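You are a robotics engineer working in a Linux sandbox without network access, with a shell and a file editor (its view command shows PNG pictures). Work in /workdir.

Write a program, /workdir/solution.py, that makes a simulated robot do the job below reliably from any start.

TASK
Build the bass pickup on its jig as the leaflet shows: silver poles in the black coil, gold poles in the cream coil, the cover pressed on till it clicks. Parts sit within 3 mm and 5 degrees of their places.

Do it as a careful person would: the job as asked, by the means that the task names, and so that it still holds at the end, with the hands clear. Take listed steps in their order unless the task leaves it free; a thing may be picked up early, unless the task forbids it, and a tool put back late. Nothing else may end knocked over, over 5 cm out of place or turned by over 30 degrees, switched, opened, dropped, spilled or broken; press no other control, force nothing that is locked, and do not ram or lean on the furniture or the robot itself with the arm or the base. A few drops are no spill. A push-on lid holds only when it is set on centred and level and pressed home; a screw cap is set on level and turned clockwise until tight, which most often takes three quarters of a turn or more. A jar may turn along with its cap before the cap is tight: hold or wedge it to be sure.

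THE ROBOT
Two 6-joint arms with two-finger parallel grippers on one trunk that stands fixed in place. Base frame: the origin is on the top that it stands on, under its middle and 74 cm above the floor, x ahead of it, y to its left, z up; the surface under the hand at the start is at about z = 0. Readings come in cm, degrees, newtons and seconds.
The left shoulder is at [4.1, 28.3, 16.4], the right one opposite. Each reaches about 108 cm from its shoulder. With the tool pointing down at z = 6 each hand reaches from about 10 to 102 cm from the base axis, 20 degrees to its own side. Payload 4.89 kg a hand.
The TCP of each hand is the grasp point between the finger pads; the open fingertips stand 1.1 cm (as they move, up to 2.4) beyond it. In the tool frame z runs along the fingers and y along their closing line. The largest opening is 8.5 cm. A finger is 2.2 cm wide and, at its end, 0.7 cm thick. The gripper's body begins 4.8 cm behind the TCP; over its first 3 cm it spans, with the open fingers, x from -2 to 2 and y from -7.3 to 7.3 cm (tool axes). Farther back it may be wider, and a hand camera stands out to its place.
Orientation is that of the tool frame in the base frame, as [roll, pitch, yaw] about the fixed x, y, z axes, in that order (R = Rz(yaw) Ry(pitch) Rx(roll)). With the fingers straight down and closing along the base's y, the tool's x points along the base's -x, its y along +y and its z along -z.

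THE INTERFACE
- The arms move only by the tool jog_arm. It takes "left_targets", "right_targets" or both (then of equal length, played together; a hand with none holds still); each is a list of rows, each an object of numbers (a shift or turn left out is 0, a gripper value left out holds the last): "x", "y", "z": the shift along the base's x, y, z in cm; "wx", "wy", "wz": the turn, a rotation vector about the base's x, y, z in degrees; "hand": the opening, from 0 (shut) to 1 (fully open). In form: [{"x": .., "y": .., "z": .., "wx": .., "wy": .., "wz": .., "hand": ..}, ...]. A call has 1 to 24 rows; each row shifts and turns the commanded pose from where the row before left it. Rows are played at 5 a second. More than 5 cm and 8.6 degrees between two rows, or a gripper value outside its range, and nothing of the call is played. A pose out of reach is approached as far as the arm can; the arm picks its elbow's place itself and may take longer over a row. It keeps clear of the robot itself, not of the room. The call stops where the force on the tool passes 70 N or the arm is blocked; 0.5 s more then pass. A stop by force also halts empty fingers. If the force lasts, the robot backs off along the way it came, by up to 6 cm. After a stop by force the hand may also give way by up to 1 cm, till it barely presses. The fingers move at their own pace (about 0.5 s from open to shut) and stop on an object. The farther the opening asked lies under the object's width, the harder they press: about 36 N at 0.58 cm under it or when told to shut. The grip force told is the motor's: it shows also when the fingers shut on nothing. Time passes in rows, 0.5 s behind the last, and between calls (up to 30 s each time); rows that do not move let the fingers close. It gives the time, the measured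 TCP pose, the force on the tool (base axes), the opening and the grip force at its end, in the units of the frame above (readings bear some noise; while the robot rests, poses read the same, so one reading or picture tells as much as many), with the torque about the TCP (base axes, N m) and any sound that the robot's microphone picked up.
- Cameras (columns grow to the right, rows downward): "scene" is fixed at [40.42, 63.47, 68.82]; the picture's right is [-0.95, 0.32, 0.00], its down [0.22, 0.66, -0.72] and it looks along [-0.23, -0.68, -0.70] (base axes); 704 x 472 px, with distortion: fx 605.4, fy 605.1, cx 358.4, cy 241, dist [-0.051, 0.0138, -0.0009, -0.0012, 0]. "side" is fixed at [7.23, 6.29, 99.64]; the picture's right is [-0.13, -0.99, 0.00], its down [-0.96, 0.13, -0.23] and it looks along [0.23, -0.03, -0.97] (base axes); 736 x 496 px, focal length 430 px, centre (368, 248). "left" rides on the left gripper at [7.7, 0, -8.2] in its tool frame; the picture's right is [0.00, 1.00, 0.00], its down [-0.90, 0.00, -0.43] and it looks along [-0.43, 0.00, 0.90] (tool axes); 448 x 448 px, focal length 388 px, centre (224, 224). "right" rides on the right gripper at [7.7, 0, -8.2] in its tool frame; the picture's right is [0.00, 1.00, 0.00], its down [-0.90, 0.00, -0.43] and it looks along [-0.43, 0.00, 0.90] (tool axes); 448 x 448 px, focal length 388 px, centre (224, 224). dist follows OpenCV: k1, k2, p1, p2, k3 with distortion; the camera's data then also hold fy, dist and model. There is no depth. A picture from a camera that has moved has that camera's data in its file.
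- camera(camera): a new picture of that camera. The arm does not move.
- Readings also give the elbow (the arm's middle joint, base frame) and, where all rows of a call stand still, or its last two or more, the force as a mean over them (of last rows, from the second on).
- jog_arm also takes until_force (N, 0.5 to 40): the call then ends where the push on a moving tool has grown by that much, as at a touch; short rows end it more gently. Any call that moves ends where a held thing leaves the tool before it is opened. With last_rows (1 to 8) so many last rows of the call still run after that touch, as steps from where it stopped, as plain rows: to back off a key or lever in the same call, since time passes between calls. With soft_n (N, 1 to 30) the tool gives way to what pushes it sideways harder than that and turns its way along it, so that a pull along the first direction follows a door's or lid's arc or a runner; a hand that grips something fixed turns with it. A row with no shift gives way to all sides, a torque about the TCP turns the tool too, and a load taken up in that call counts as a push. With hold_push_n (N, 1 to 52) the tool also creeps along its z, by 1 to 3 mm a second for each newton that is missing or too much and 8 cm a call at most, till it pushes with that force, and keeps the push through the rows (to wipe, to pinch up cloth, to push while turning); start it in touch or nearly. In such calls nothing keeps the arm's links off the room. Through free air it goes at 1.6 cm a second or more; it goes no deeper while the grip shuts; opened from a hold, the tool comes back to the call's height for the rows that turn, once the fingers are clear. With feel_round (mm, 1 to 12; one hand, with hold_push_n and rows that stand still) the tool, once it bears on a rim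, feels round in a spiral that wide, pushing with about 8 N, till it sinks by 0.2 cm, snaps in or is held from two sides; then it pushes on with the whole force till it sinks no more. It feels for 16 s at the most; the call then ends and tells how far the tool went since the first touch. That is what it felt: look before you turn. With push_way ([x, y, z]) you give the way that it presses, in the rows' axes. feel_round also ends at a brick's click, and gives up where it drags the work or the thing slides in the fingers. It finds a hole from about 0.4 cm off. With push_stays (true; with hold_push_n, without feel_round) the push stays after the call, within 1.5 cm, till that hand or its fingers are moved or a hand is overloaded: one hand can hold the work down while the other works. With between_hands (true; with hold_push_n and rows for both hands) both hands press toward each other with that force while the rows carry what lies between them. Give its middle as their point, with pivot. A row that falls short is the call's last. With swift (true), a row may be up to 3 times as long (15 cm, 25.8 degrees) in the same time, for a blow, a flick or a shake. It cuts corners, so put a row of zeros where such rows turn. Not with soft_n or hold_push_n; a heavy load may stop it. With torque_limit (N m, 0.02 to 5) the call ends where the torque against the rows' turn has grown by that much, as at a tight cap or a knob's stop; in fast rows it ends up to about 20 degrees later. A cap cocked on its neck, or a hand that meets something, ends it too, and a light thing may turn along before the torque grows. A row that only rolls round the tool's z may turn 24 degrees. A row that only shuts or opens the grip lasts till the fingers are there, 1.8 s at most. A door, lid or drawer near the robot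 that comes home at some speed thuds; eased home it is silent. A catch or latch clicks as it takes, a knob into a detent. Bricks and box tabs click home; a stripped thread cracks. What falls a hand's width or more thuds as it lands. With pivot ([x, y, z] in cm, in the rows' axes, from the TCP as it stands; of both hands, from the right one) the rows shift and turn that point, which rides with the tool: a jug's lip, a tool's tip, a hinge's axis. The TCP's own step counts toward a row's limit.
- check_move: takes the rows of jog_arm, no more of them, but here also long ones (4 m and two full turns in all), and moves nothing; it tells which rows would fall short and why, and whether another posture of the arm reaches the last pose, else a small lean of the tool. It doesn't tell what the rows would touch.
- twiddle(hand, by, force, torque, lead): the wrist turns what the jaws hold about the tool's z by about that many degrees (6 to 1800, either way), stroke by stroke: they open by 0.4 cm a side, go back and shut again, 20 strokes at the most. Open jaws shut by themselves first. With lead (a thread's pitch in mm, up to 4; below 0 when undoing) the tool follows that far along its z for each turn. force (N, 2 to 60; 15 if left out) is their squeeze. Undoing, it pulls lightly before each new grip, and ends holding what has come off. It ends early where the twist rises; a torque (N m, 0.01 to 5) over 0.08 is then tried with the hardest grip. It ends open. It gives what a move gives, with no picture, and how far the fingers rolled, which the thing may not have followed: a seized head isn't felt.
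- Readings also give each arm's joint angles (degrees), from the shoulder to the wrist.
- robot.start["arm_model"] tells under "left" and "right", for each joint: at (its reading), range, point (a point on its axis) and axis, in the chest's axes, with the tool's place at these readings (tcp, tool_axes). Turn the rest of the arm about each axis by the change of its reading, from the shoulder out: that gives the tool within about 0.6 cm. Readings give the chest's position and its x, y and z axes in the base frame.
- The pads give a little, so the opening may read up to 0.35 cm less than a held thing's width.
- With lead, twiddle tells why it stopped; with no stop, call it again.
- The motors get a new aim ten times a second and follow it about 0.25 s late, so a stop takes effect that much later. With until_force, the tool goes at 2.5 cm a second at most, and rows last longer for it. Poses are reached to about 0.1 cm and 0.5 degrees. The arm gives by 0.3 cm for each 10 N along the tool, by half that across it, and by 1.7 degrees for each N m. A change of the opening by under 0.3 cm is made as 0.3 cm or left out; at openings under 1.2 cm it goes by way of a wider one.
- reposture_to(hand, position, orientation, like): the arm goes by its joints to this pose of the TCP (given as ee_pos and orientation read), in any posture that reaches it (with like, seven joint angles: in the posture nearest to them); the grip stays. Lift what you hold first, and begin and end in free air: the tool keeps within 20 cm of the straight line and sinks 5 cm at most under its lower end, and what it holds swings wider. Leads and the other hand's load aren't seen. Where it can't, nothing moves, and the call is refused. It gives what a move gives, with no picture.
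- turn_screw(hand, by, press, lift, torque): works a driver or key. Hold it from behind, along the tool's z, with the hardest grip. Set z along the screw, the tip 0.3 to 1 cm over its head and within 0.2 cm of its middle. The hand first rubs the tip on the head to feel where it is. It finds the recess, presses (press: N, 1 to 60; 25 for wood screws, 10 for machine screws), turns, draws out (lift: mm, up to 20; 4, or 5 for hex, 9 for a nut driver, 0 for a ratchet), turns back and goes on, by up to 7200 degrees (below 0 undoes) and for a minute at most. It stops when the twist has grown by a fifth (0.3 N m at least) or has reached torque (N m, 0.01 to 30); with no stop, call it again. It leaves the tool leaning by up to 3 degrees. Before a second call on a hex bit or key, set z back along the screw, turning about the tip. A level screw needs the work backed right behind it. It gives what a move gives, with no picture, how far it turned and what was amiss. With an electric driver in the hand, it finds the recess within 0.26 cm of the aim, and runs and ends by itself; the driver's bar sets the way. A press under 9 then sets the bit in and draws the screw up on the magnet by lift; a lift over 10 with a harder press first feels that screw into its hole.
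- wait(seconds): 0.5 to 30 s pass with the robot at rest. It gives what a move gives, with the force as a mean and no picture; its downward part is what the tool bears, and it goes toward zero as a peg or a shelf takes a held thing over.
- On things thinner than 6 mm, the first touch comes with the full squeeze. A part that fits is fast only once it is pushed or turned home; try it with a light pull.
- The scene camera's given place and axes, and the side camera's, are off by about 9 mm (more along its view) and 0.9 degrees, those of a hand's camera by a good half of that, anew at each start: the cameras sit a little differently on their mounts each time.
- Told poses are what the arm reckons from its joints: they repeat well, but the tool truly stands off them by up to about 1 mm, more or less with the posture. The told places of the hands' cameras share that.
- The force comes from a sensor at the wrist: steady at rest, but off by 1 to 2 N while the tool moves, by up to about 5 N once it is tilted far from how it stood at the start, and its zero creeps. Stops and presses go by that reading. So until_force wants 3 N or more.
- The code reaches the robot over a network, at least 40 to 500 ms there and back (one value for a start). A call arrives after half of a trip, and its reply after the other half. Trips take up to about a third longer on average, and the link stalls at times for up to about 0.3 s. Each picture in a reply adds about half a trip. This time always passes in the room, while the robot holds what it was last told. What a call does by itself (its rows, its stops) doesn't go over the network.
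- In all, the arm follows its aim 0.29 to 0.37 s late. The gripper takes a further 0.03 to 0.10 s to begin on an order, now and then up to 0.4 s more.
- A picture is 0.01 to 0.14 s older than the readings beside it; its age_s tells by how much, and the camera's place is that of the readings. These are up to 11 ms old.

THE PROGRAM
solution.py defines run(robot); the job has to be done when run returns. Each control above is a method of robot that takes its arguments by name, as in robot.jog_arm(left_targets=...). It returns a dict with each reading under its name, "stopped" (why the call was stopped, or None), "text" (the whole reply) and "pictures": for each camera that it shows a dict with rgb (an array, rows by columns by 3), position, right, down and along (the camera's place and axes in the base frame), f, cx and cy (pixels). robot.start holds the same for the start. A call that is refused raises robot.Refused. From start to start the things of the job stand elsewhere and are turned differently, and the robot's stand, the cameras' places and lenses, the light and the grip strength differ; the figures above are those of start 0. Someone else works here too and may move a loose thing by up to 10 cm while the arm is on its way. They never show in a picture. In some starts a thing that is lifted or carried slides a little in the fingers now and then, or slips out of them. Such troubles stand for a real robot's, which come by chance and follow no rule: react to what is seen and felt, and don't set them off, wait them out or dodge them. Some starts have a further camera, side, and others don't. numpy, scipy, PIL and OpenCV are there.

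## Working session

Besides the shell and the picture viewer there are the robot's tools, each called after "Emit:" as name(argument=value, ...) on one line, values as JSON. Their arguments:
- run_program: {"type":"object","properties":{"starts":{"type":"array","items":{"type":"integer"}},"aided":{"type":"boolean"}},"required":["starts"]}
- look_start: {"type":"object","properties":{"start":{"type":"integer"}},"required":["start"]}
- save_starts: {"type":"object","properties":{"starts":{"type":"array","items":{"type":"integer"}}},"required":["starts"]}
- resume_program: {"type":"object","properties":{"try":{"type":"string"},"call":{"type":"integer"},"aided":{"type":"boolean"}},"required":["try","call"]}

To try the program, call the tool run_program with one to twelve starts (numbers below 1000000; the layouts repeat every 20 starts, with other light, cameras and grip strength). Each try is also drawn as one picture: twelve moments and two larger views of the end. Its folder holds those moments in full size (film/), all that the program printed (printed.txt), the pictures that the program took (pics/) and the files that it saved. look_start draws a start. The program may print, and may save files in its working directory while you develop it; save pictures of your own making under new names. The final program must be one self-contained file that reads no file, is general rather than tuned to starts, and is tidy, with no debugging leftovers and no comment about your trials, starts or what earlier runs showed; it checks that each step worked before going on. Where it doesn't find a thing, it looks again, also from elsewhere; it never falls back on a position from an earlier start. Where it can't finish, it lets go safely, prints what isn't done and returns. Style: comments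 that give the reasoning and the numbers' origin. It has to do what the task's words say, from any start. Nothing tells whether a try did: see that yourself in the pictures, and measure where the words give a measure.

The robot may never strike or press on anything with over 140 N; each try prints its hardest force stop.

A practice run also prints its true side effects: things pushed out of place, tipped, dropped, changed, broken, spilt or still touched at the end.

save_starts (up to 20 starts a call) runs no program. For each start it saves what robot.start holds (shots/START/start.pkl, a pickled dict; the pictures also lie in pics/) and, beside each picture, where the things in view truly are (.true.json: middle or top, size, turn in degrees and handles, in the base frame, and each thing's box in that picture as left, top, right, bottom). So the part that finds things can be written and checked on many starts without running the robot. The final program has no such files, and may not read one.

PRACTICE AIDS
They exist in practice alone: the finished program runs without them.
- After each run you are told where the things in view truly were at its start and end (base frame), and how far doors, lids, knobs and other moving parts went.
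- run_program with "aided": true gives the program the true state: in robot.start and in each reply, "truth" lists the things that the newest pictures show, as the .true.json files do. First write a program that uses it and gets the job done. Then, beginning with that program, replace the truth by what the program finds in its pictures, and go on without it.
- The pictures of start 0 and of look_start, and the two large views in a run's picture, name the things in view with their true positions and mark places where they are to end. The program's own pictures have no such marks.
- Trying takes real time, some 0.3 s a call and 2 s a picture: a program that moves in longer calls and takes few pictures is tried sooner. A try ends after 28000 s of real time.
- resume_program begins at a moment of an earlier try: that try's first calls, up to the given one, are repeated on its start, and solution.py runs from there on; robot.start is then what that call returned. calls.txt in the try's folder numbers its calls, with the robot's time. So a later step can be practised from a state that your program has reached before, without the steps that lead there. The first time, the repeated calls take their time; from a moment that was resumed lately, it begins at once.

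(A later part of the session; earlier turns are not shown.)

```bash
cd /workdir; cat src/e_hand.py src/f_bench.py
```

```text
# ---------------------------------------------------------------- the arms

class Unfinished(Exception):
    """The job can't go on; the text says why."""


class Setback(Exception):
    """Something went wrong that a fresh look and another try may put right."""


FULL_GAP = 8.5
FINGERS_DOWN = np.diag([-1.0, 1.0, -1.0, 1.0])  # at yaw 0 the camera is on the robot's side
CAMERA_AT, CAMERA_ALONG = np.array([7.7, 0.0, -8.1]), np.array([-0.43, 0.0, 0.90])
# From the arm model: the wrist is this far behind the TCP, and this far inside the arm's plane.
WRIST_BACK, WRIST_ASIDE = 24.2, 13.4
AHEAD, AWAY = 20, 130  # swings for parking: clear of the work, and clear of the bench round the arm's own base
BEAR = 0.3             # commanded this far into the work, the hand bears on it with about 8 N


def tool_pose(position, yaw, lean=0.0):
    """Fingers down; a positive lean swings them away from the camera, which then looks flatter."""
    return pose(*position, yaw, -lean) @ FINGERS_DOWN


def viewpoint(target, distance, yaw, lean):
    """The tool's pose from which the camera looks at the target. A lean of -25 looks straight down."""
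    turn = tool_pose([0, 0, 0], yaw, lean)
    return tool_pose(np.asarray(target) - carry(turn, CAMERA_AT + distance * CAMERA_ALONG), yaw, lean)


def backed_off(tool, distance):
    return tool @ pose(z=-distance)


@functools.lru_cache
def hand_skin(gap):
    """The hand's outside in the tool frame: fingers, knuckles, body, camera and the block opposite it."""
    fingers = finger_boxes(gap)
    body = [box(1.2, 6.4 + gap / 9, -8.5, -5.5), box(3.8, 4.0, -22, -7.8),
            box(1.8, 1.5, -11, -7.5, (8.4, 0)), box(1.0, 1.5, -11, -7, (-4.3, 0))]
    return np.vstack([skin(fingers[:4], 0.6), skin(fingers[4:] + body, 2.0)])


class Hand:
    """One arm with its gripper and camera."""

    def __init__(self, robot, side):
        self.robot, self.side = robot, side
        self.outward = 1 if side == "left" else -1
        self.base = np.array(robot.start["arm_model"][side]["point"][0][:2])
        self.heard = ""
        self.read(robot.start)
        self.lens = Lens(robot.camera(camera=side)["pictures"][side], self.tool)
        self.aim = self.tool                # the commanded pose, which rows start from
        self.thing, self.held = None, None  # what it holds, and that thing's pose in the tool frame

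    def read(self, reply):
        self.reply = reply
        roll, pitch, yaw = reply[self.side + "_orientation"]
        self.tool = pose(*reply[self.side + "_ee_pos"], yaw, pitch, roll)
        self.gap = reply[self.side + "_finger_gap"]
        self.force = np.array(reply[self.side + "_force"])
        self.heard += str(reply.get("heard", ""))

    @property
    def outside(self):
        """Points all over the hand and what it holds, in the tool frame."""
        points = hand_skin(round(self.gap, 1))
        return np.vstack([points, carry(self.held, self.thing.shape.skin)]) if self.thing else points

    # ------------------------------------------------------------ the arm's posture

    def heading(self, tool):
        """Where the arm points for this pose of the tool."""
        x, y = backed_off(tool, WRIST_BACK)[:2, 3] - self.base
        return np.degrees(np.arctan2(y, x) + self.outward * np.arcsin(min(WRIST_ASIDE / np.hypot(x, y), 1)))

    def twist(self, tool):
        """About the last joint's angle for this pose; its range is +-175 degrees."""
        return wrap(yaw_of(tool @ FINGERS_DOWN) - self.heading(tool))

    def wrist(self, tool):
        """The middles of the wrist's three housings, each about 5 cm in radius."""
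        across = pose(yaw=self.heading(tool))[:3, 1]
        back = np.cross(across, tool[:3, 2])
        last = backed_off(tool, WRIST_BACK)[:3, 3]
        first = last + 10 * back / np.linalg.norm(back)
        return np.array([last, first, first + self.outward * WRIST_ASIDE * across])

    def suits(self, tool):
        """Whether the last joint has room, and the wrist stays off the arm's upper link and the bench."""
        wrist = self.wrist(tool)
        return abs(self.twist(tool)) < 160 and np.linalg.norm(wrist[0, :2] - self.base) > 24.5 and wrist[:, 2].min() > 12

    def parking(self, swing):
        """High up, with the arm swung this far outward from straight ahead."""
        angle = np.radians(swing) - np.arcsin(WRIST_ASIDE / 42)
        x, y = self.base + 42 * np.array([np.cos(angle), self.outward * np.sin(angle)])
        return tool_pose([x, y, 34], swing * self.outward)

    @property
    def swing(self):
        """How far out the arm is parked, or None if it isn't."""
        swing = self.outward * self.heading(self.aim)
        parked = swing > AHEAD - 2 and np.linalg.norm((self.parking(swing) - self.aim)[:3, 3]) < 2
        return swing if parked else None

    # ------------------------------------------------------------ moving

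    def rows(self, path, step, turn):
        """(row, pose) pairs from the commanded pose along the path; yaw and lean change evenly."""
        rows, last = [], self.aim
        for goal in path:
            start = last
            yaws = np.array([self.heading(T) + self.twist(T) for T in (start, goal)])
            leans = [step_of(pose(yaw=-yaw) @ T @ FINGERS_DOWN)[3:] for T, yaw in zip((start, goal), yaws)]
            angle = abs(yaws[1] - yaws[0]) + np.degrees(np.linalg.norm(leans[1] - leans[0]))
            n = int(np.ceil(max(np.linalg.norm(goal[:3, 3] - start[:3, 3]) / step, angle / turn) - 1e-3))
            for k in range(1, n + 1):
                mix = np.array([1 - k / n, k / n])
                T = pose(*mix @ [start[:3, 3], goal[:3, 3]], mix @ yaws)
                T = T @ nudge(np.r_[0, 0, 0, mix @ leans]) @ FINGERS_DOWN
                # The robot takes rows to two decimals; following suit keeps the errors from adding up.
                change = np.r_[T[:3, 3] - last[:3, 3], np.degrees(step_of(T @ inv(last))[3:])].round(2)
                T[:3, 3] = last[:3, 3] + change[:3]
                T[:3, :3] = Rotation.from_rotvec(change[3:], degrees=True).as_matrix() @ last[:3, :3]
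                rows.append((dict(zip(("x", "y", "z", "wx", "wy", "wz"), change.tolist())), T))
                last = T
        return rows

    def can_follow(self, path):
        rows = [row for row, _ in self.rows(path, 18.0, 45.0)]
        if not 0 < len(rows) <= 24:
            return not rows
        return "every row is in reach" in self.robot.check_move(**{self.side + "_targets": rows})["text"]

    def jog(self, rows, **options):
        """Plays the rows. Returns why the arm stopped early, or None."""
        for first in range(0, len(rows), 24):
            batch = rows[first:first + 24]
            self.read(self.robot.jog_arm(**{self.side + "_targets": [row for row, _ in batch]}, **options))
            self.aim, stopped = batch[-1][1], self.reply["stopped"]
            off = np.linalg.norm((self.aim - self.tool)[:3, 3])
            if off > 1.5 and "feel_round" not in options:
                stopped = stopped or "it fell short"
            # With nothing pushing on it, the tool is within 0.1 cm of where it is commanded to.
            if stopped or off > 0.2 and np.linalg.norm(self.force) < 3:
                self.aim = self.tool
            if self.thing and (self.gap < 0.25 or "left the tool" in str(stopped)):
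                raise Setback(f"the {self.lose().name} slipped out")
            if stopped:
                return stopped
        return None

    def move(self, *path, step=4.0, gap=None):
        # A still row at the end lets the arm settle: a picture is up to 0.14 s older than its pose.
        rows = self.rows(path, min(step, 2.5) if self.thing else step, 8.0)
        rows.append(({}, rows[-1][1] if rows else self.aim))
        if gap is not None:
            rows[0][0]["hand"] = gap / FULL_GAP
        stopped = self.jog(rows)
        if stopped:
            raise Setback(f"the {self.side} arm stopped: {stopped}")

    def swing_to(self, swing):
        if abs(swing - self.swing) > 2:
            self.move(*map(self.parking, np.linspace(self.swing, swing, 7)))

    def probe(self, shift):
        """Creeps along the shift until it touches with 5 N. Returns whether it did."""
        start = self.aim
        rows = self.rows([shifted(start, shift)], 0.2, 8.0)
        stopped = rows and self.jog(rows + [({}, rows[-1][1])], until_force=5)
        if stopped and "row's line" in stopped:
            self.aim = shifted(start, shift * ((self.tool - start)[:3, 3] @ shift) / (shift @ shift))
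        return bool(stopped)

    def lower(self, height):
        """Goes straight down until it bears on something, or the TCP is at this height.

        A touch backs off by a varying amount. So the arm, which gives 0.3 cm for 10 N, is then
        commanded a little further: that reads the true height, and takes a part over a chamfer.
        """
        for _ in range(4):
            if self.aim[2, 3] < height + 0.05 or not self.probe((height - self.aim[2, 3]) * UP):
                break
            self.move(raised(self.aim, -BEAR))
            if self.tool[2, 3] - self.aim[2, 3] > BEAR / 2:
                break

    def ease(self):
        """Takes the push off."""
        self.move(raised(self.aim, self.tool[2, 3] - self.aim[2, 3] + 0.05))

    def feel(self):
        """Feels 3 mm round for the opening under what the hand holds, and pushes it in."""
        if not self.jog([({}, self.aim)] * 2, hold_push_n=8, feel_round=3, push_way=[0, 0, -1]):
            # The search ran out with its push still on. Off the work, the tool shows where it is commanded to.
            self.aim = self.tool
            self.move(raised(self.aim, 0.5))
            self.aim = self.tool

    # ------------------------------------------------------------ fingers and camera

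    def set_gap(self, gap):
        self.jog([({"hand": min(gap / FULL_GAP, 1.0)}, self.aim)])

    def lose(self):
        thing, self.thing = self.thing, None
        thing.pose = self.tool @ self.held
        return thing

    def let_go(self, spare):
        """Opens by so much and draws back along the fingers."""
        if self.thing:
            self.lose()
        self.set_gap(self.gap + spare)
        self.move(backed_off(self.aim, 1.5), backed_off(self.aim, 4.5), step=1.0)

    def look(self):
        return View(self.robot.camera(camera=self.side)["pictures"][self.side], self.lens, self.tool, self.gap)


# ---------------------------------------------------------------- what is on the bench

JIG_LEEWAY = np.array([2.0, 2.0, 0.05, 0.003, 0.003, 0.2])  # on the bench, as well as the arm knows that


class Bench:
    """The two hands, and every thing's place as last seen."""

    def __init__(self, robot):
        self.hands = [Hand(robot, "left"), Hand(robot, "right")]
        self.tall = [Thing("mast", MAST, pose())]  # things that paths must go round
        self.built = []                            # the jig and the parts on it
        self.loose = []
        self.failed_grips = []                     # tool poses that are better not tried again
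        self.working = self.hands[0]               # the hand that the other has last made way for

    @property
    def jig(self):
        return self.built[0]

    def solids(self, near, *left_out):
        return [thing.solid for thing in self.built + self.loose
                if thing not in left_out and apart(thing.pose, near) < 20]

    def other(self, hand):
        return self.hands[1 - self.hands.index(hand)]

    # ------------------------------------------------------------ getting about

    def room_from_tall(self, hand, tool, points):
        """check_move keeps the wrist off the mast, which is part of the robot, but not off the leaflet."""
        tall = [thing.solid for thing in self.tall]
        return min(distance_to(carry(tool, points), tall), distance_to(hand.wrist(tool), tall[1:]) - 6)

    def route(self, hand, goal, *onward):
        """A path over everything low and round everything tall that the arm can follow, or None."""
        points = hand.outside
        # The finished pickup is 4.8 cm tall.
        height = max([4.8] + [thing.outside[:, 2].max() for thing in self.loose]) + 1.2
        first, last = (raised(T, max(0, height - carry(T, points)[:, 2].min())) for T in (hand.aim, goal))
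        # Between x = 21 and 32 the hand can spin freely: its camera stands out by 10 cm.
        free_first, free_last = (pose(x=np.clip(T[0, 3], 21, 32) - T[0, 3]) @ T for T in (first, last))
        middle = [pose(28 - T[0, 3], -T[1, 3]) @ T for T in (first, last)]
        # Leaving or entering a tight place is fine; the way between must be no tighter.
        least = min([2.0] + [self.room_from_tall(hand, T, points) - 0.3 for T in (hand.aim, goal)])
        for between in [], [free_first, free_last], [free_first, *middle, free_last]:
            path = [first, *between, last, goal]
            if (all(self.room_from_tall(hand, T, points) >= least for _, T in hand.rows(path, 2.0, 12.0))
                    and hand.can_follow([*path, *onward])):
                return path
        return None

    def park(self, hand):
        if hand.swing is None:
            hand.move(*self.route(hand, hand.parking(AHEAD)) or [raised(hand.aim, 10), hand.parking(AHEAD)])

    def make_way(self, hand, goal):
        """Parks the other arm, right round where the goal is near its base, and brings this one back."""
        self.working, other = hand, self.other(hand)
        self.park(other)
        if np.linalg.norm(goal[:2, 3] - other.base) < 32:
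            other.swing_to(AWAY)
        if hand.swing:
            hand.swing_to(AHEAD)

    # ------------------------------------------------------------ looking

    def views_from(self, hand, places, most=None):
        """Pictures from those of the places that the open hand can get to."""
        views = []
        for place in places:
            if len(views) != most and self.room_from_tall(hand, place, hand_skin(FULL_GAP)) > 1.5:
                self.make_way(hand, place)
                if hand.gap < FULL_GAP - 0.5:
                    hand.set_gap(FULL_GAP)
                path = self.route(hand, place)
                if path:
                    hand.move(*path)
                    views.append(hand.look())
        return views

    def wide_views(self, hand, shift=0.0):
        """Four pictures from 32 cm up, 37 cm square, that overlap by half."""
        return self.views_from(hand, [viewpoint([x + shift, (y + shift) * hand.outward, 0], 32, 0, -22)
                                      for x, y in [(38, 27), (20, 27), (38, 9), (22, 4)]])

    def rear_view(self, hand, shift=0.0):
        """The strip beside the mast, seen from in front."""
        return self.views_from(hand, [viewpoint([6, (15 + shift) * hand.outward, 0], 32, -170 * hand.outward, -5)])

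    def calibrate(self, hand, wide_views):
        """Finds the jig, and from views all round it how this hand's camera sits and tints."""
        jig, views = find_jig(wide_views), []
        if jig is None:
            raise Unfinished("the jig wasn't found")
        for distance in 19.5, 23.0:
            # Turning the hand shows a sideways error of the mount, leaning it an error in depth.
            turns = [(90, 15), (0, -15), (-90, 15), (-90, -25), (-175, 0)]
            views += self.views_from(hand, [viewpoint(carry(jig, 2 * UP), distance, yaw * hand.outward, lean)
                                            for yaw, lean in turns])
            for reach in 24, 16:
                jig, quality = fit(JIG, jig, views, JIG_LEEWAY, reach=reach, lens=hand.lens)
            if quality > 0.8:
                break
        else:
            raise Unfinished(f"the {hand.side} camera's pictures of the jig don't agree")
        jig, _ = fit(JIG, jig, views + wide_views, JIG_LEEWAY, reach=6, lens=hand.lens)
        # Under white light the jig's wood has 1.27 times its green in red and 0.69 in blue.
        hand.lens.balance = np.array([1.27, 1.0, 0.69]) / colour_at(carry(jig, JIG.spots), views + wide_views)
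        # The jig's y is made to point to its lettered side, whose brightness varies the more.
        strips = [carry(jig, grid(np.arange(-3, 3, 0.05), s * np.array([2.8, 3.0, 3.2]), 0.9)) for s in SIGNS]
        busy = [np.mean([view.sample(view.project(strip)[None])[0, :, 1].std() for view in views]) for strip in strips]
        self.built = [Thing("jig", JIG, jig @ pose(yaw=180 * np.argmax(busy)))]

    @property
    def area(self):
        """This station's part of the bench. The next one's small parts, some much like poles, begin 36 cm to the left."""
        y = self.jig.pose[1, 3]
        return -6, 56, y - 44, y + 35

    def get_ready(self):
        views = []
        for hand in self.hands:
            wide = self.wide_views(hand)
            self.calibrate(hand, wide)
            views += wide + self.rear_view(hand)
        self.tall += filter(None, [find_leaflet(views, (-6, 60, -40, 40))])
        self.take_stock(views, self.area)

    def take_stock(self, views, area, missed=None):
        """Finds the loose parts in the area anew; the missed one also if it has fallen over."""
        x0, x1, y0, y1 = area
        old = [thing for thing in self.loose if thing.shape not in (RACK, PLATE_REST, MAGNET_REST)
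               and x0 + 2 < thing.pose[0, 3] < x1 - 2 and y0 + 2 < thing.pose[1, 3] < y1 - 2]
        self.loose = [thing for thing in self.loose if thing not in old]
        bases, found = [Thing("arm base", ARM_BASE, pose(*hand.base)) for hand in self.hands], []

        def known():
            return self.tall + bases + self.built + self.loose + found

        if all(thing.shape is not PLATE for thing in known()):  # it mostly leans on another part
            found += filter(None, [find_askew("plate", PLATE, views, area, known())])
        found += [thing for thing in find_upright(views, area, known())
                  if thing.shape is not POLE or thing.pose[1, 3] < self.area[3]]
        if missed and missed.shape is POLE:
            found += find_strayed_poles(views, area, known())
        elif missed and all(thing.name != missed.name for thing in known()):
            found += filter(None, [find_askew(missed.name, missed.shape, views, area, known())])
        for thing in found:
            for before in old:
                if before.shape is thing.shape and before.lying == thing.lying and apart(before.pose, thing.pose) < 0.5:
                    thing.tries, thing.seen_close = before.tries, before.seen_close
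                    thing.name = before.name if before.seen_close else thing.name
            if thing.shape is MAGNET and thing.pose[2, 3] == REST_TOP:
                self.loose.append(Thing("magnet rest", MAGNET_REST, raised(thing.pose, -REST_TOP)))
        self.loose += found
        note("stock", [(t.name, t.pose[:3, 3].round(1).tolist(), round(tilt_of(t.pose))) for t in found])

    def survey(self, missed, shift):
        views = [view for hand in self.hands for view in self.wide_views(hand, shift) + self.rear_view(hand, shift)]
        self.take_stock(views, self.area, missed)

    def look_round(self, T, missed=None):
        """Takes stock within 14 cm of this place, from three sides: further than a thing gets moved."""
        views = []
        for hand in self.working, self.other(self.working):
            places = [viewpoint([*T[:2, 3], 0], 30, yaw * hand.outward, lean)
                      for lean in (-12, 5) for yaw in (80, -20, -110, -170)]
            views += self.views_from(hand, filter(hand.suits, places), 3 - len(views))
            if len(views) >= 2:
                return self.take_stock(views, around(T, 14), missed)
```

```bash
cd /workdir; cat src/g_handling.py; cat dev/debug.py dev/drops.py dev/cfg.py dev/build.sh
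```

```text
# ---------------------------------------------------------------- picking up and putting down

LIFT = 6.0                # parts are lifted this far: the finished pickup is 4.75 cm tall
SPARE, TIGHT = 1.2, 0.55  # the fingers open this much wider than the part, with room and without
POLE_TIP = 1.45           # the fingertips' height on a pole: a third of it is between the pads

# A way to take a thing: how unwelcome it is, the tool's pose in the thing's frame, the width that is
# gripped, and where the part goes next: to its "seat", the "other hand", or a better place on the "bench".
Grip = collections.namedtuple("Grip", "cost pose width goal")


def grip_at(tip, yaw, lean, width):
    """The tool's pose that has the middle of the fingertips at this point."""
    return backed_off(tool_pose(tip, yaw, lean), tip_reach(width))


def upright_grips(step):
    """Off-centre, leaning and high grips cost more; the worst only serve to get a part out of a tight spot."""
    if step.shape is POLE:
        return [Grip(0.012 * abs(lean), grip_at([0, 0, step.tip], yaw, lean, step.width), step.width,
                     "seat" if abs(lean) < 30 else "bench")
                for yaw in range(0, 360, 15) for lean in (0, 12, -12, 24, -24, 34, -34)]
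    grips = []
    for yaw, x, lean, rise in itertools.product((0, 180), range(-3, 4), (0, 10, -10, 20, -20, 32, -32, -45), (0, 0.6)):
        if step.tip + rise < step.top - 0.25:
            # Leaning lowers a corner of the 2.2 cm wide fingertip, so the tip is raised by as much.
            tip = [x, 0, step.tip + rise + 1.1 * abs(np.sin(np.radians(lean)))]
            direct = abs(x) <= 2 and abs(lean) <= 20
            cost = 0.1 * abs(x) + 0.03 * abs(lean) + rise + (not direct)
            grips.append(Grip(cost, grip_at(tip, yaw, lean, step.width), step.width, "seat" if direct else "bench"))
    return grips


def lying_grips(thing):
    """Grips for a part on its side. They are set out in a frame in its middle, with z up and x along it."""
    _, width, height = thing.shape.size
    if thing.shape is not POLE:
        lie = pose(z=height / 2, roll=-90 * np.sign(thing.pose[2, 1]))
        return [Grip(0.1 * abs(x) + 0.03 * abs(lean), lie @ grip_at([x, 0, max(width / 2 - 1.2, -0.2)], yaw, lean, height),
                     height, "bench") for yaw in (0, 180) for x in range(-3, 4) for lean in (0, 15, -15)]
    # A pole is taken with a corner of the pads. Square across and just short of its middle, that leaves an end
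    # free for the other hand. One that has rolled against something is first fetched from there at any angle.
    grips = []
    for yaw, corner, lean in itertools.product(range(0, 360, 5), SIGNS, (0, 15, 30)):
        sine, cosine = abs(pose(yaw=yaw)[[1, 0], 0])
        width, square = POLE_WIDTH * cosine + height * sine, yaw % 180 == 0 and corner > 0 and lean < 30
        tool = grip_at([-0.1 if square else 0.3 * corner, 0, -0.3], 0, -lean * corner, width) @ pose(x=1.1 * corner)
        grips.append(Grip(0.01 * lean + (0 if square else 1.5 + sine * cosine / 2),
                          pose(z=height / 2, roll=-90) @ pose(yaw=90 + yaw) @ tool, width, "other hand" if square else "bench"))
    return grips


def room_for(bench, tool, points, thing):
    """How far the points stay from other things, here and on the way in along the fingers and out upward."""
    swept = np.vstack([carry(T, points) for T in (tool, backed_off(tool, 3), backed_off(tool, LIFT), raised(tool, 3))])
    # The tall things are known less exactly.
    return min(distance_to(swept, bench.solids(tool, thing)), distance_to(swept, [tall.solid for tall in bench.tall]) - 0.5)


def plan_grip(bench, thing, grips):
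    """The hand, the grip, the opening to come with and the path to over the thing; or None."""
    options, middle = {hand: [] for hand in bench.hands}, thing.outside.mean(0, keepdims=True)
    for grip in grips:
        tool = thing.pose @ grip.pose
        hands = [hand for hand in bench.hands if hand.suits(tool)]
        if not hands or carry(tool, hand_skin(grip.width))[:, 2].min() < 0.03:
            continue
        if hidden(middle, carry(tool, CAMERA_AT), [tall.solid for tall in bench.tall]):
            continue
        for spare in SPARE, TIGHT:
            room = room_for(bench, tool, hand_skin(grip.width + spare), thing)
            if room > 0:
                cost = grip.cost + (SPARE - spare) / 2 - min(room, 0.6)
                cost += sum(abs(tool - T).max() < 0.4 for T in bench.failed_grips)
                for hand in hands:
                    # The far arm has to reach round the mast and the near arm's base.
                    bias = abs(hand.twist(tool)) / 1500 - 0.006 * hand.outward * tool[1, 3]
                    options[hand].append((cost + bias, grip, grip.width + spare))
                break
    for choices in options.values():
        choices.sort(key=lambda option: option[0])
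    for hand in sorted(filter(options.get, options), key=lambda hand: options[hand][0][0]):
        bench.make_way(hand, thing.pose)
        for _, grip, gap in options[hand][:40]:
            tool = thing.pose @ grip.pose
            path = bench.route(hand, backed_off(tool, LIFT), tool)
            if path:
                note("plan", hand.side, thing.name, thing.pose[:3, 3].round(1), "tilt %.0f cost %.2f" % (tilt_of(thing.pose), _), "lean %.0f" % (180 - tilt_of(tool)), round(gap - grip.width, 1), grip.goal, round(grip.width, 2))
                return hand, grip, gap, path
    note("no plan", thing.name, thing.pose[:3, 3].round(1), [len(o) for o in options.values()])
    return None


def see_close(bench, hand, thing, enough):
    """Measures a loose thing from just above, and returns the picture."""
    view, solids = hand.look(), bench.solids(thing.pose, thing) + [tall.solid for tall in bench.tall]
    if thing.views:
        T, _ = fit(thing.shape, thing.pose, thing.views + [view], FREE, solids)
        quality = fit(thing.shape, T, [view], FREE / 20, solids, reach=3)[1]
    elif thing.lying:
        bars = find_bars([view], around(thing.middle, 2.5), thing.pose[2, 3] - POLE_WIDTH / 2, 0.12)
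        T, quality = (bars[0].pose, 1) if bars else (thing.pose, 0)
        T = T if T[:3, 2] @ thing.pose[:3, 2] > 0 else T @ about_middle(POLE, pose(pitch=180))
    else:
        T, quality = fit_close(thing.shape, thing.pose, [view], FLAT, solids)
    note("close", thing.name, name_by_colour(thing.shape, T, [view], solids), round(quality, 2), step_of(inv(thing.pose) @ T), colour_at(carry(T, thing.shape.spots), [view], solids).round(2))
    if quality < enough:
        raise Setback(f"the {thing.name} isn't where it was")
    thing.pose = T
    return view


def pick_up(bench, wanted, thing, hand, grip, gap, path):
    """Lifts the thing. False where, from close by, it isn't the wanted part or needs another plan."""
    planned = thing.pose
    hand.move(*path, gap=gap)
    bench.failed_grips.append(planned @ grip.pose)  # until it has worked
    view = see_close(bench, hand, thing, 0.7)
    if not thing.lying:
        name = name_by_colour(thing.shape, thing.pose, [view])
        if not name:
            raise Setback(f"what looked like the {wanted} is something else")
        thing.name, thing.seen_close = name, True
    if not thing.lying and thing.name != wanted or apart(thing.pose, planned) > 0.8:
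        bench.failed_grips.pop()
        return False
    tool = thing.pose @ grip.pose
    hand.move(backed_off(tool, 2.5))
    if hand.probe(2.5 * tool[:3, 2]):
        raise Setback(f"the fingers touched something beside the {thing.name}")
    if not thing.lying:  # it may have been moved while the fingers came down
        planned = thing.pose
        see_close(bench, hand, thing, 0.55)
        if apart(thing.pose, planned) > 0.5:
            raise Setback(f"the {thing.name} has moved")
    hand.set_gap(0)
    note("gap", hand.gap, grip.width)
    # The pads give by up to 0.35 cm, and a pole that is taken at an angle may turn square between them.
    if not (POLE_WIDTH if thing.shape is POLE else grip.width) - 0.4 < hand.gap < grip.width + 0.3:
        raise Setback(f"the fingers missed the {thing.name}")
    # The jaws centre and square the part; they leave its place along and up the pads as it was.
    held, middle = inv(grip.pose), [0, 0, thing.shape.size[2] / 2]
    shift = carry(inv(hand.tool) @ thing.pose, middle) - carry(held, middle)
    hand.thing, hand.held = thing, shifted(held, shift * [1, 0, 1])
    bench.loose.remove(thing)
    bench.failed_grips.pop()
    hand.move(raised(tool, 1.0), raised(tool, LIFT), step=1.5)
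    return True


def hand_over(bench, giver):
    """Passes a pole that was picked up lying to the other hand, which takes it by its free end."""
    taker, pole = bench.other(giver), giver.thing
    if giver.held[0, 2] > 0:  # its two ends are alike, so the free one can be called its top
        giver.held = giver.held @ pose(z=pole.shape.size[2], roll=180)
    # The hands meet in a V over the middle of the bench, each with its camera on the outside.
    give = tool_pose([32, 0, 12], -90 * giver.outward, 45)
    outside = giver.held[2, :2]
    grip = grip_at([0, 0, POLE_TIP], np.degrees(np.arctan2(-outside[1], -outside[0])), 0, POLE_WIDTH)
    take = give @ giver.held @ grip
    for hand, goal in (giver, give), (taker, backed_off(take, 5)):
        if hand.swing:
            hand.swing_to(AHEAD)
        path = bench.route(hand, goal)
        if not path:
            raise Setback("the hands can't meet")
        hand.move(*path, gap=POLE_WIDTH + SPARE if hand is taker else None)
    taker.move(backed_off(take, 2))
    taker.probe(2 * take[:3, 2])
    taker.set_gap(0)
    note("taken", taker.gap, taker.force, step_of(inv(take) @ taker.tool))
    if abs(taker.gap - POLE_WIDTH) > 0.3:
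        taker.let_go(SPARE)
        raise Setback("the other hand missed the pole")
    taker.thing, taker.held = pole, inv(taker.tool) @ giver.tool @ giver.held
    giver.let_go(SPARE)
    return taker


def put_down(bench, hand):
    """Sets what the hand holds on a free spot nearby, if it can upright or so nearly that it rights itself."""
    upright = inv(hand.held)
    axis = np.cross(upright[:3, 2], -UP)
    lean = 180 - tilt_of(upright)
    # The hand can lean by 50 degrees. A pole must stand, the others fall on their faces from 60 degrees or more.
    # Failing that, the part is laid down as it was taken, where there is more room to take it again.
    tilts = [0, lean] if lean < 50 else [90] if hand.thing.shape is POLE else [45, 90]
    points = np.vstack([hand_skin(round(hand.gap + SPARE, 1)), hand.outside])
    spots = sorted(grid(range(18, 42, 3), range(-30, 31, 3), 0), key=lambda spot: np.linalg.norm(spot[:2] - hand.tool[:2, 3]))
    for tilt in tilts:
        turned = nudge(np.r_[0, 0, 0, np.radians(tilt) * axis / (np.linalg.norm(axis) + 1e-9)]) @ upright
        lowest = carry(turned, points)[:, 2].min()
        if carry(turned @ hand.held, hand.thing.shape.skin)[:, 2].min() - lowest > 0.6 and tilt < tilts[-1]:
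            continue  # the hand would touch down long before the part
        first = yaw_of(hand.tool @ FINGERS_DOWN) - yaw_of(turned @ FINGERS_DOWN)
        tools = (pose(*spot - lowest * UP, first + yaw) @ turned for spot in spots for yaw in (0, 60, -60, 120, -120, 180))
        roomy = (tool for tool in tools if hand.suits(tool) and room_for(bench, tool, points, hand.thing) > 2.0)
        for tool in itertools.islice(roomy, 25):
            bench.make_way(hand, tool)
            path = bench.route(hand, raised(tool, 1.2), tool)
            if path:
                note("put down", hand.thing.name, tilt, lean, tool[:3, 3].round(1))
                hand.move(*path)
                hand.probe(-1.4 * UP)
                return hand.let_go(SPARE)
    raise Unfinished(f"there is no room to put the {hand.thing.name} down")


def get_clear(bench, hand):
    """After a setback: empties the hand and lifts it off the work."""
    if hand.thing:
        hand.move(raised(hand.aim, 3), step=1.0)
        put_down(bench, hand)
    elif carry(hand.tool, hand.outside)[:, 2].min() < LIFT:
        hand.let_go(0.5)



# ======================= development only
import pickle, time
_log = open("notes.txt", "w")
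_shots = []
def note(*a):
    out = []
    for x in a:
        if isinstance(x, np.ndarray) and x.shape == (6,):
            x = "[%.2f %.2f %.2f | %.1f %.1f %.1f]" % (*x[:3], *np.degrees(x[3:]))
        out.append(str(x))
    print("#%d" % (len(_shots) - 1), *out, file=_log, flush=True)
_look = Hand.look
def _look2(self):
    r = self.robot.camera(camera=self.side)
    v = View(r["pictures"][self.side], self.lens, self.tool, self.gap)
    v.number = len(_shots)
    _shots.append(dict(side=self.side, pic=r["pictures"][self.side], tool=self.tool, gap=self.gap, truth=r.get("truth"), lens=self.lens, fits=[]))
    return v
Hand.look = _look2
_fit = fit
def fit(shape, guess, views, leeway, solids=(), reach=10, lens=None):
    T, q = _fit(shape, guess, views, leeway, solids, reach, lens)
    if not lens and len(_shots[views[-1].number]["fits"]) < 12:
        name = [k for k, s in globals().items() if s is shape][0]
        _shots[views[-1].number]["fits"].append(dict(shape=name, guess=guess, T=T, q=q, leeway=leeway, solids=list(solids)))
    return T, q
_run = run
def run(robot):
    try:
        _run(robot)
    except Unfinished as e:
        print("UNFINISHED", e)
    finally:
        for s in _shots:
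            s["lens"] = dict(vars(s["lens"]))
        pickle.dump(_shots, open("shots.pkl", "wb"))
        print("pictures", len(_shots), "cpu", round(time.process_time()))

_calls = open("moves.txt", "w")
_jog = Hand.jog
def _jog2(self, rows, **o):
    want = rows[-1][1]
    try:
        r = _jog(self, rows, **o)
    except Setback:
        print("#%d SLIP" % (len(_shots) - 1), self.tool[:3, 3].round(2), self.gap, self.reply["stopped"], self.reply.get("heard"), file=_calls, flush=True)
        raise
    d = self.tool[:3, 3] - want[:3, 3]
    print("#%d t%.1f" % (len(_shots) - 1, self.reply["t"]), self.side[0], len(rows), o, "at", self.tool[:3, 3].round(2), "yaw %.0f tw %.0f/%.0f" % (yaw_of(self.tool @ FINGERS_DOWN), self.twist(self.tool), self.reply[self.side + "_joint angles"][6]), "off", d.round(2), np.degrees(step_of(self.tool @ inv(want))[3:]).round(1), "gap", self.gap, "F", self.force, r and r[:200], [l for l in self.reply["text"].split("\n") if any(k in l for k in ("sound", "click", "short", "thud", "heard"))], file=_calls, flush=True)
    return r
Hand.jog = _jog2
def _can(self, path):
    rows = [row for row, _ in self.rows(path, 18.0, 45.0)]
    if not 0 < len(rows) <= 24: return not rows
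    t = self.robot.check_move(**{self.side + "_targets": rows})["text"]
    ok = "every row is in reach" in t
    if not ok: print("CHECK", self.side, len(rows), path[-1][:3, 3].round(1), "yaw %.0f tilt %.0f tw %.0f" % (yaw_of(path[-1] @ FINGERS_DOWN), tilt_of(path[-1] @ FINGERS_DOWN), self.twist(path[-1])), t[:500].replace("\n", " "), file=_calls, flush=True)
    return ok
Hand.can_follow = _can

# watchdog
_count = [0]
_read = Hand.read
def _read2(self, reply):
    _count[0] += 1
    if _count[0] > WATCHDOG: raise RuntimeError("watchdog")
    _read(self, reply)
Hand.read = _read2
WATCHDOG = 1300
_checks = [0]
_can1 = Hand.can_follow
def _can2(self, path):
    _checks[0] += 1
    if _checks[0] > 1500: raise RuntimeError("watchdog checks")
    return _can1(self, path)
Hand.can_follow = _can2

# injected drops: DROPS maps a part's name to the chance that a carry of it ends in a drop
_move = Hand.move
_rng = None
_left = [MOST_DROPS]
def _move2(self, *path, step=4.0, gap=None):
    global _rng
    import sys
    if _rng is None: _rng = np.random.default_rng(int(abs(self.robot.start["left_ee_pos"][0]) * 1000) + SEED)
    if self.thing and sys._getframe(1).f_code.co_name == "set_in" and len(path) > 2 and _left[0] and _rng.random() < DROPS.get(self.thing.name.split()[-1], 0):
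        _left[0] -= 1
        rows = self.rows(path, 2.5, 8.0)
        far = [k for k, (_, T) in enumerate(rows) if apart(T, rows[-1][1]) >= NEAREST] or [0]
        rows = rows[:_rng.choice(far) + 1]
        rows[-1][0]["hand"] = min((self.gap + 1) / FULL_GAP, 1)
        thing, self.thing = self.thing, None
        self.jog(rows + [({}, rows[-1][1])])
        self.set_gap(0)
        self.thing = thing
        note("DROP", thing.name, self.tool[:3, 3].round(1))
        raise Setback(f"the {self.lose().name} was dropped on purpose")
    return _move(self, *path, step=step, gap=gap)
Hand.move = _move2
_lying = lying_grips
_nl = [0]
def lying_grips(thing):
    grips = _lying(thing); _nl[0] += 1
    if thing.shape is POLE and _nl[0] in FETCH:
        r = np.random.default_rng(int(abs(thing.pose[0, 3]) * 1000))
        grips = [g._replace(cost=3 * r.random()) for g in grips if g.goal == "bench"]
    return grips
DROPS={"pole":0.6}; MOST_DROPS=3; SEED=0; NEAREST=0; FETCH=(1,3)
#!/bin/bash
cd /workdir; cat src/*.py "$@" > solution.py; cat src/*.py > dev/sol.py; python3 -m py_compile solution.py
```

```bash
cd /workdir; grep -n -v "^#[0-9]* \(bar\|held\|jig\|base\|error\|gap\|close\)" runs/015_start18/notes.txt | cut -c1-260 | sed -n 30,140p
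```

```text
83:#53 plan right silver pole [ 29.6 -20.6   0. ] tilt 0 cost -0.72 lean 0 1.2 seat 0.95
87:#55 DROP silver pole [ 28.6 -18.6  10. ]
88:#55 SETBACK the silver pole was dropped on purpose
91:#58 stock [('cover', [29.0, -9.9, 0.0], 0), ('silver pole', [35.9, -22.7, 0.0], 0), ('silver pole', [30.8, -27.2, 0.5], 90)]
92:#58 plan right silver pole [ 7.9 -1.1  0. ] tilt 0 cost 0.16 lean 34 1.2 bench 0.95
96:#60 put down silver pole 0 34.0 [30.6  1.2  3.5]
98:#63 stock [('cover', [28.9, -9.9, 0.0], 0), ('gold pole', [26.9, 8.0, 0.0], 0), ('silver pole', [29.9, -0.1, 0.0], 0)]
99:#63 plan right silver pole [ 35.9 -22.7   0. ] tilt 0 cost -0.73 lean 0 1.2 seat 0.95
103:#65 DROP silver pole [21.1 -2.   9.9]
104:#65 SETBACK the silver pole was dropped on purpose
107:#68 stock [('cover', [28.9, -10.0, 0.0], 0), ('gold pole', [26.9, 7.9, 0.0], 0), ('silver pole', [29.9, -0.2, 0.0], 0), ('gold pole', [9.5, -10.5, 0.0], 0), ('silver pole', [22.8, -4.2, 1.0], 0)]
108:#68 plan right silver pole [29.9 -0.2  0. ] tilt 0 cost -0.60 lean 0 1.2 seat 0.95
112:#70 DROP silver pole [18.5  1.8  9.9]
113:#70 SETBACK the silver pole was dropped on purpose
116:#71 seated? silver pole None 1.0 [0.   0.   0.21] [-0.00 0.00 -0.21 | -0.0 -0.0 0.0]
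117:#71 bear 0.49 [-2.3 -1.4  7.9]
125:#74 stock [('cover', [28.9, -10.0, 0.0], 0), ('gold pole', [26.9, 7.9, 0.0], 0), ('silver pole', [22.7, -4.2, 1.0], 0), ('silver pole', [18.2, 1.9, 5.0], 90), ('gold pole', [24.8, 17.3, 1.5], 90)]
126:#74 plan left silver pole [22.7 -4.2  1. ] tilt 0 cost -0.49 lean 0 1.2 seat 0.95
134:#77 set 2.23 let go 0.43 [-2.2  0.9  8.8]
135:#77 felt 1.39 [-4.1 -0.4  8.7] [-0.50 -0.64 -1.82 | 0.6 -0.1 0.0]
140:#78 set 2.18 let go 0.43 [-3.1 -0.2  8.2]
141:#78 felt 1.36 [-1.6  1.3  8.9] [-0.51 -0.21 -1.80 | 0.3 -0.5 0.1]
142:#78 SETBACK the silver pole doesn't go in
143:#78 put down silver pole 0 0.18308797207870953 [30.   3.   3.9]
146:#81 stock [('gold pole', [26.9, 8.0, 0.0], 0), ('silver pole', [30.0, 2.6, 0.0], 0), ('silver pole', [20.4, 2.3, 5.0], 90)]
147:#81 plan left silver pole [30.   2.6  0. ] tilt 0 cost -0.61 lean 0 1.2 seat 0.95
155:#84 set 2.3 let go 0.39 [-1.7 -0.9  8.3]
156:#84 felt 1.41 [-1.7  1.5 10.3] [-0.32 -0.51 -1.80 | 1.8 -0.7 0.3]
161:#85 set 2.09 let go 0.39 [-3.5 -3.   8. ]
162:#85 felt 1.39 [-1.6  1.4  8.9] [-0.47 -0.33 -1.78 | -0.8 -0.1 -0.0]
163:#85 SETBACK the silver pole doesn't go in
164:#85 put down silver pole 0 0.10937186309379854 [30.1  3.1  4. ]
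168:#88 stock [('gold pole', [26.8, 8.0, 0.0], 0), ('silver pole', [30.0, 2.4, 0.0], 0), ('silver pole', [20.4, 2.3, 5.0], 90)]
169:#88 plan left silver pole [30.   2.4  0. ] tilt 0 cost -0.61 lean 0 1.2 seat 0.95
173:#90 SETBACK something is in the silver pole's way
174:#90 put down silver pole 0 0.0 [30.   3.   3.8]
178:#93 stock [('gold pole', [26.8, 8.0, 0.0], 0), ('silver pole', [30.0, 2.9, 0.0], 0), ('silver pole', [20.4, 2.3, 5.0], 90), ('silver pole', [28.8, -14.6, 2.6], 90)]
179:#93 plan left silver pole [30.   2.9  0. ] tilt 0 cost -0.62 lean 0 1.2 seat 0.95
183:#95 SETBACK something is in the silver pole's way
184:#95 put down silver pole 0 0.0 [30.   2.9  3.9]
188:#98 stock [('gold pole', [26.8, 8.1, 0.0], 0), ('silver pole', [30.0, 2.9, 0.0], 0), ('silver pole', [20.4, 2.3, 5.0], 90)]
189:#98 plan left silver pole [30.   2.9  0. ] tilt 0 cost -0.61 lean 0 1.2 seat 0.95
193:#100 SETBACK something is in the silver pole's way
194:#100 put down silver pole 0 0.0 [30.   2.9  3.9]
197:#103 stock [('gold pole', [26.8, 8.0, 0.0], 0), ('silver pole', [30.1, 3.0, 0.0], 0), ('silver pole', [20.4, 2.3, 5.0], 90)]
198:#103 plan left silver pole [30.1  3.   0. ] tilt 0 cost -0.62 lean 0 1.2 seat 0.95
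206:#106 set 2.33 let go 0.4 [-2.6  0.2  8.9]
207:#106 felt 1.31 [-1.7  1.8  8.4] [0.02 0.39 -1.71 | 0.5 -0.1 0.1]
212:#107 set 1.26 let go 0.4 [-2.   2.   8.9]
213:#107 felt 0.96 [-4.4  0.4  8.7] [0.93 0.27 -1.36 | 0.1 0.2 0.2]
214:#107 SETBACK the silver pole doesn't go in
215:#107 put down silver pole 0 0.08680728283809458 [30.   2.9  4. ]
217:#110 stock [('gold pole', [26.9, 8.0, 0.0], 0), ('silver pole', [30.2, 2.2, 0.5], 90)]
218:#110 plan right silver pole [ 30.8 -27.2   0.5] tilt 90 cost -0.70 lean 15 1.2 bench 2.38
222:#111 put down silver pole 90 82.56452777386814 [ 29.1 -26.2   2.8]
224:#114 stock [('silver pole', [29.3, -26.7, 0.5], 90)]
225:#114 plan right silver pole [ 28.8 -14.6   2.6] tilt 90 cost -0.27 lean 0 1.2 other hand 0.95
229:#115 SETBACK the silver pole isn't where it was
232:#118 stock []
233:#118 plan left silver pole [30.2  2.2  0.5] tilt 90 cost -0.59 lean 30 1.2 bench 2.27
237:#119 put down silver pole 90 87.50238095508008 [30.7  4.2  3. ]
241:#122 stock [('cover', [29.0, -9.9, 0.0], 0), ('gold pole', [26.8, 8.0, 0.0], 0), ('silver pole', [30.1, 3.0, 0.5], 90)]
242:#122 plan right silver pole [ 29.3 -26.7   0.5] tilt 90 cost -0.74 lean 0 1.2 other hand 0.95
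246:#123 taken 0.96 [-3.9  0.5  1.5] [0.04 0.03 -0.08 | -0.2 0.1 -0.1]
247:#123 put down silver pole 0 0.1414213203376562 [35.9  3.1  4.1]
254:#126 stock [('gold pole', [26.8, 8.0, 0.0], 0), ('silver pole', [36.1, 3.0, 0.0], 0), ('silver pole', [30.1, 3.0, 0.5], 90)]
255:#126 plan left silver pole [36.1  3.   0. ] tilt 0 cost -0.61 lean 0 1.2 seat 0.95
263:#129 set 0.81 let go 0.43 [-5.1  0.3  9.4]
264:#129 felt -0.07 [-2.   2.6  9.7] [-0.03 -0.03 -0.36 | -0.5 -0.7 3.7]
267:#130 seated? silver pole silver pole 1.0 [0.   0.   0.06] [0.00 0.00 0.06 | -0.0 0.0 0.0]
268:#130 ===== silver pole
269:#130 plan right silver pole [30.1  3.   0.5] tilt 90 cost -0.57 lean 0 1.2 other hand 0.95
273:#131 taken 0.92 [-2.1  0.6  1.2] [-0.02 -0.01 0.01 | 0.2 -0.0 -0.1]
274:#131 put down silver pole 0 0.4766306906432476 [33.1  3.   3.9]
281:#134 stock [('gold pole', [26.8, 8.0, 0.0], 0), ('silver pole', [33.0, 3.0, 0.0], 0)]
282:#134 plan left silver pole [33.  3.  0.] tilt 0 cost -0.61 lean 0 1.2 seat 0.95
290:#137 set 0.2 let go 0.43 [-3.3  2.   8.9]
293:#138 seated? silver pole silver pole 1.0 [0.   0.   0.03] [0.00 0.00 0.03 | -0.0 0.0 -0.0]
294:#138 ===== silver pole
295:#138 plan right gold pole [ -4.7 -12.2   0. ] tilt 0 cost -0.67 lean 0 1.2 seat 0.95
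297:#139 plan left gold pole [11.1 17.4  0. ] tilt 0 cost -0.70 lean 0 1.2 seat 0.95
299:#140 plan right gold pole [  9.5 -10.5   0. ] tilt 0 cost -0.66 lean 0 1.2 seat 0.95
301:#141 plan left gold pole [26.8  8.   0. ] tilt 0 cost -0.64 lean 0 1.2 seat 0.95
303:#142 plan left gold pole [24.8 17.3  1.5] tilt 90 cost -0.29 lean 0 1.2 other hand 0.95
307:#143 SETBACK the gold pole isn't where it was
312:#146 stock [('gold pole', [26.9, 8.0, 0.0], 0)]
331:#156 stock [('cover', [29.0, -9.9, 0.0], 0), ('gold pole', [26.9, 8.0, 0.0], 0), ('gold pole', [9.7, -10.5, 0.0], 0), ('gold pole', [11.0, 17.4, 0.0], 0), ('gold pole', [-5.0, -12.6, 0.5], 90)]
332:#156 plan right gold pole [ -5.  -12.6   0.5] tilt 90 cost -0.59 lean 0 1.2 other hand 0.95
336:#157 plan right gold pole [ -3.  -13.    0.5] tilt 90 cost -0.63 lean 0 1.2 other hand 0.95
339:#158 SETBACK the gold pole isn't where it was
340:#161 stock [('gold pole', [-4.6, -12.2, 0.0], 0)]
354:#171 stock [('cover', [29.0, -9.9, 0.0], 0), ('gold pole', [26.9, 8.0, 0.0], 0), ('gold pole', [9.7, -10.5, 0.0], 0), ('gold pole', [11.0, 17.5, 0.0], 0)]
370:#181 stock [('cover', [28.9, -9.9, 0.0], 0), ('gold pole', [26.9, 8.0, 0.0], 0), ('gold pole', [9.6, -10.5, 0.0], 0), ('gold pole', [11.0, 17.4, 0.0], 0), ('gold pole', [10.2, 16.3, 0.5], 90)]
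371:#181 plan left gold pole [10.2 16.3  0.5] tilt 90 cost 0.83 lean 0 1.2 bench 2.2
374:#182 plan left gold pole [10.3 17.3  0.5] tilt 90 cost -0.62 lean 0 1.2 other hand 0.95
379:#183 SETBACK the gold pole isn't where it was
385:#186 stock [('gold pole', [11.0, 17.4, 0.0], 0)]
398:#196 stock [('cover', [28.9, -9.9, 0.0], 0), ('gold pole', [26.9, 8.0, 0.0], 0), ('gold pole', [9.7, -10.5, 0.0], 0), ('gold pole', [11.0, 17.4, 0.0], 0)]
412:#206 stock [('cover', [28.9, -9.9, 0.0], 0), ('gold pole', [26.9, 8.0, 0.0], 0), ('gold pole', [9.6, -10.5, 0.0], 0), ('gold pole', [11.0, 17.5, 0.0], 0)]
```

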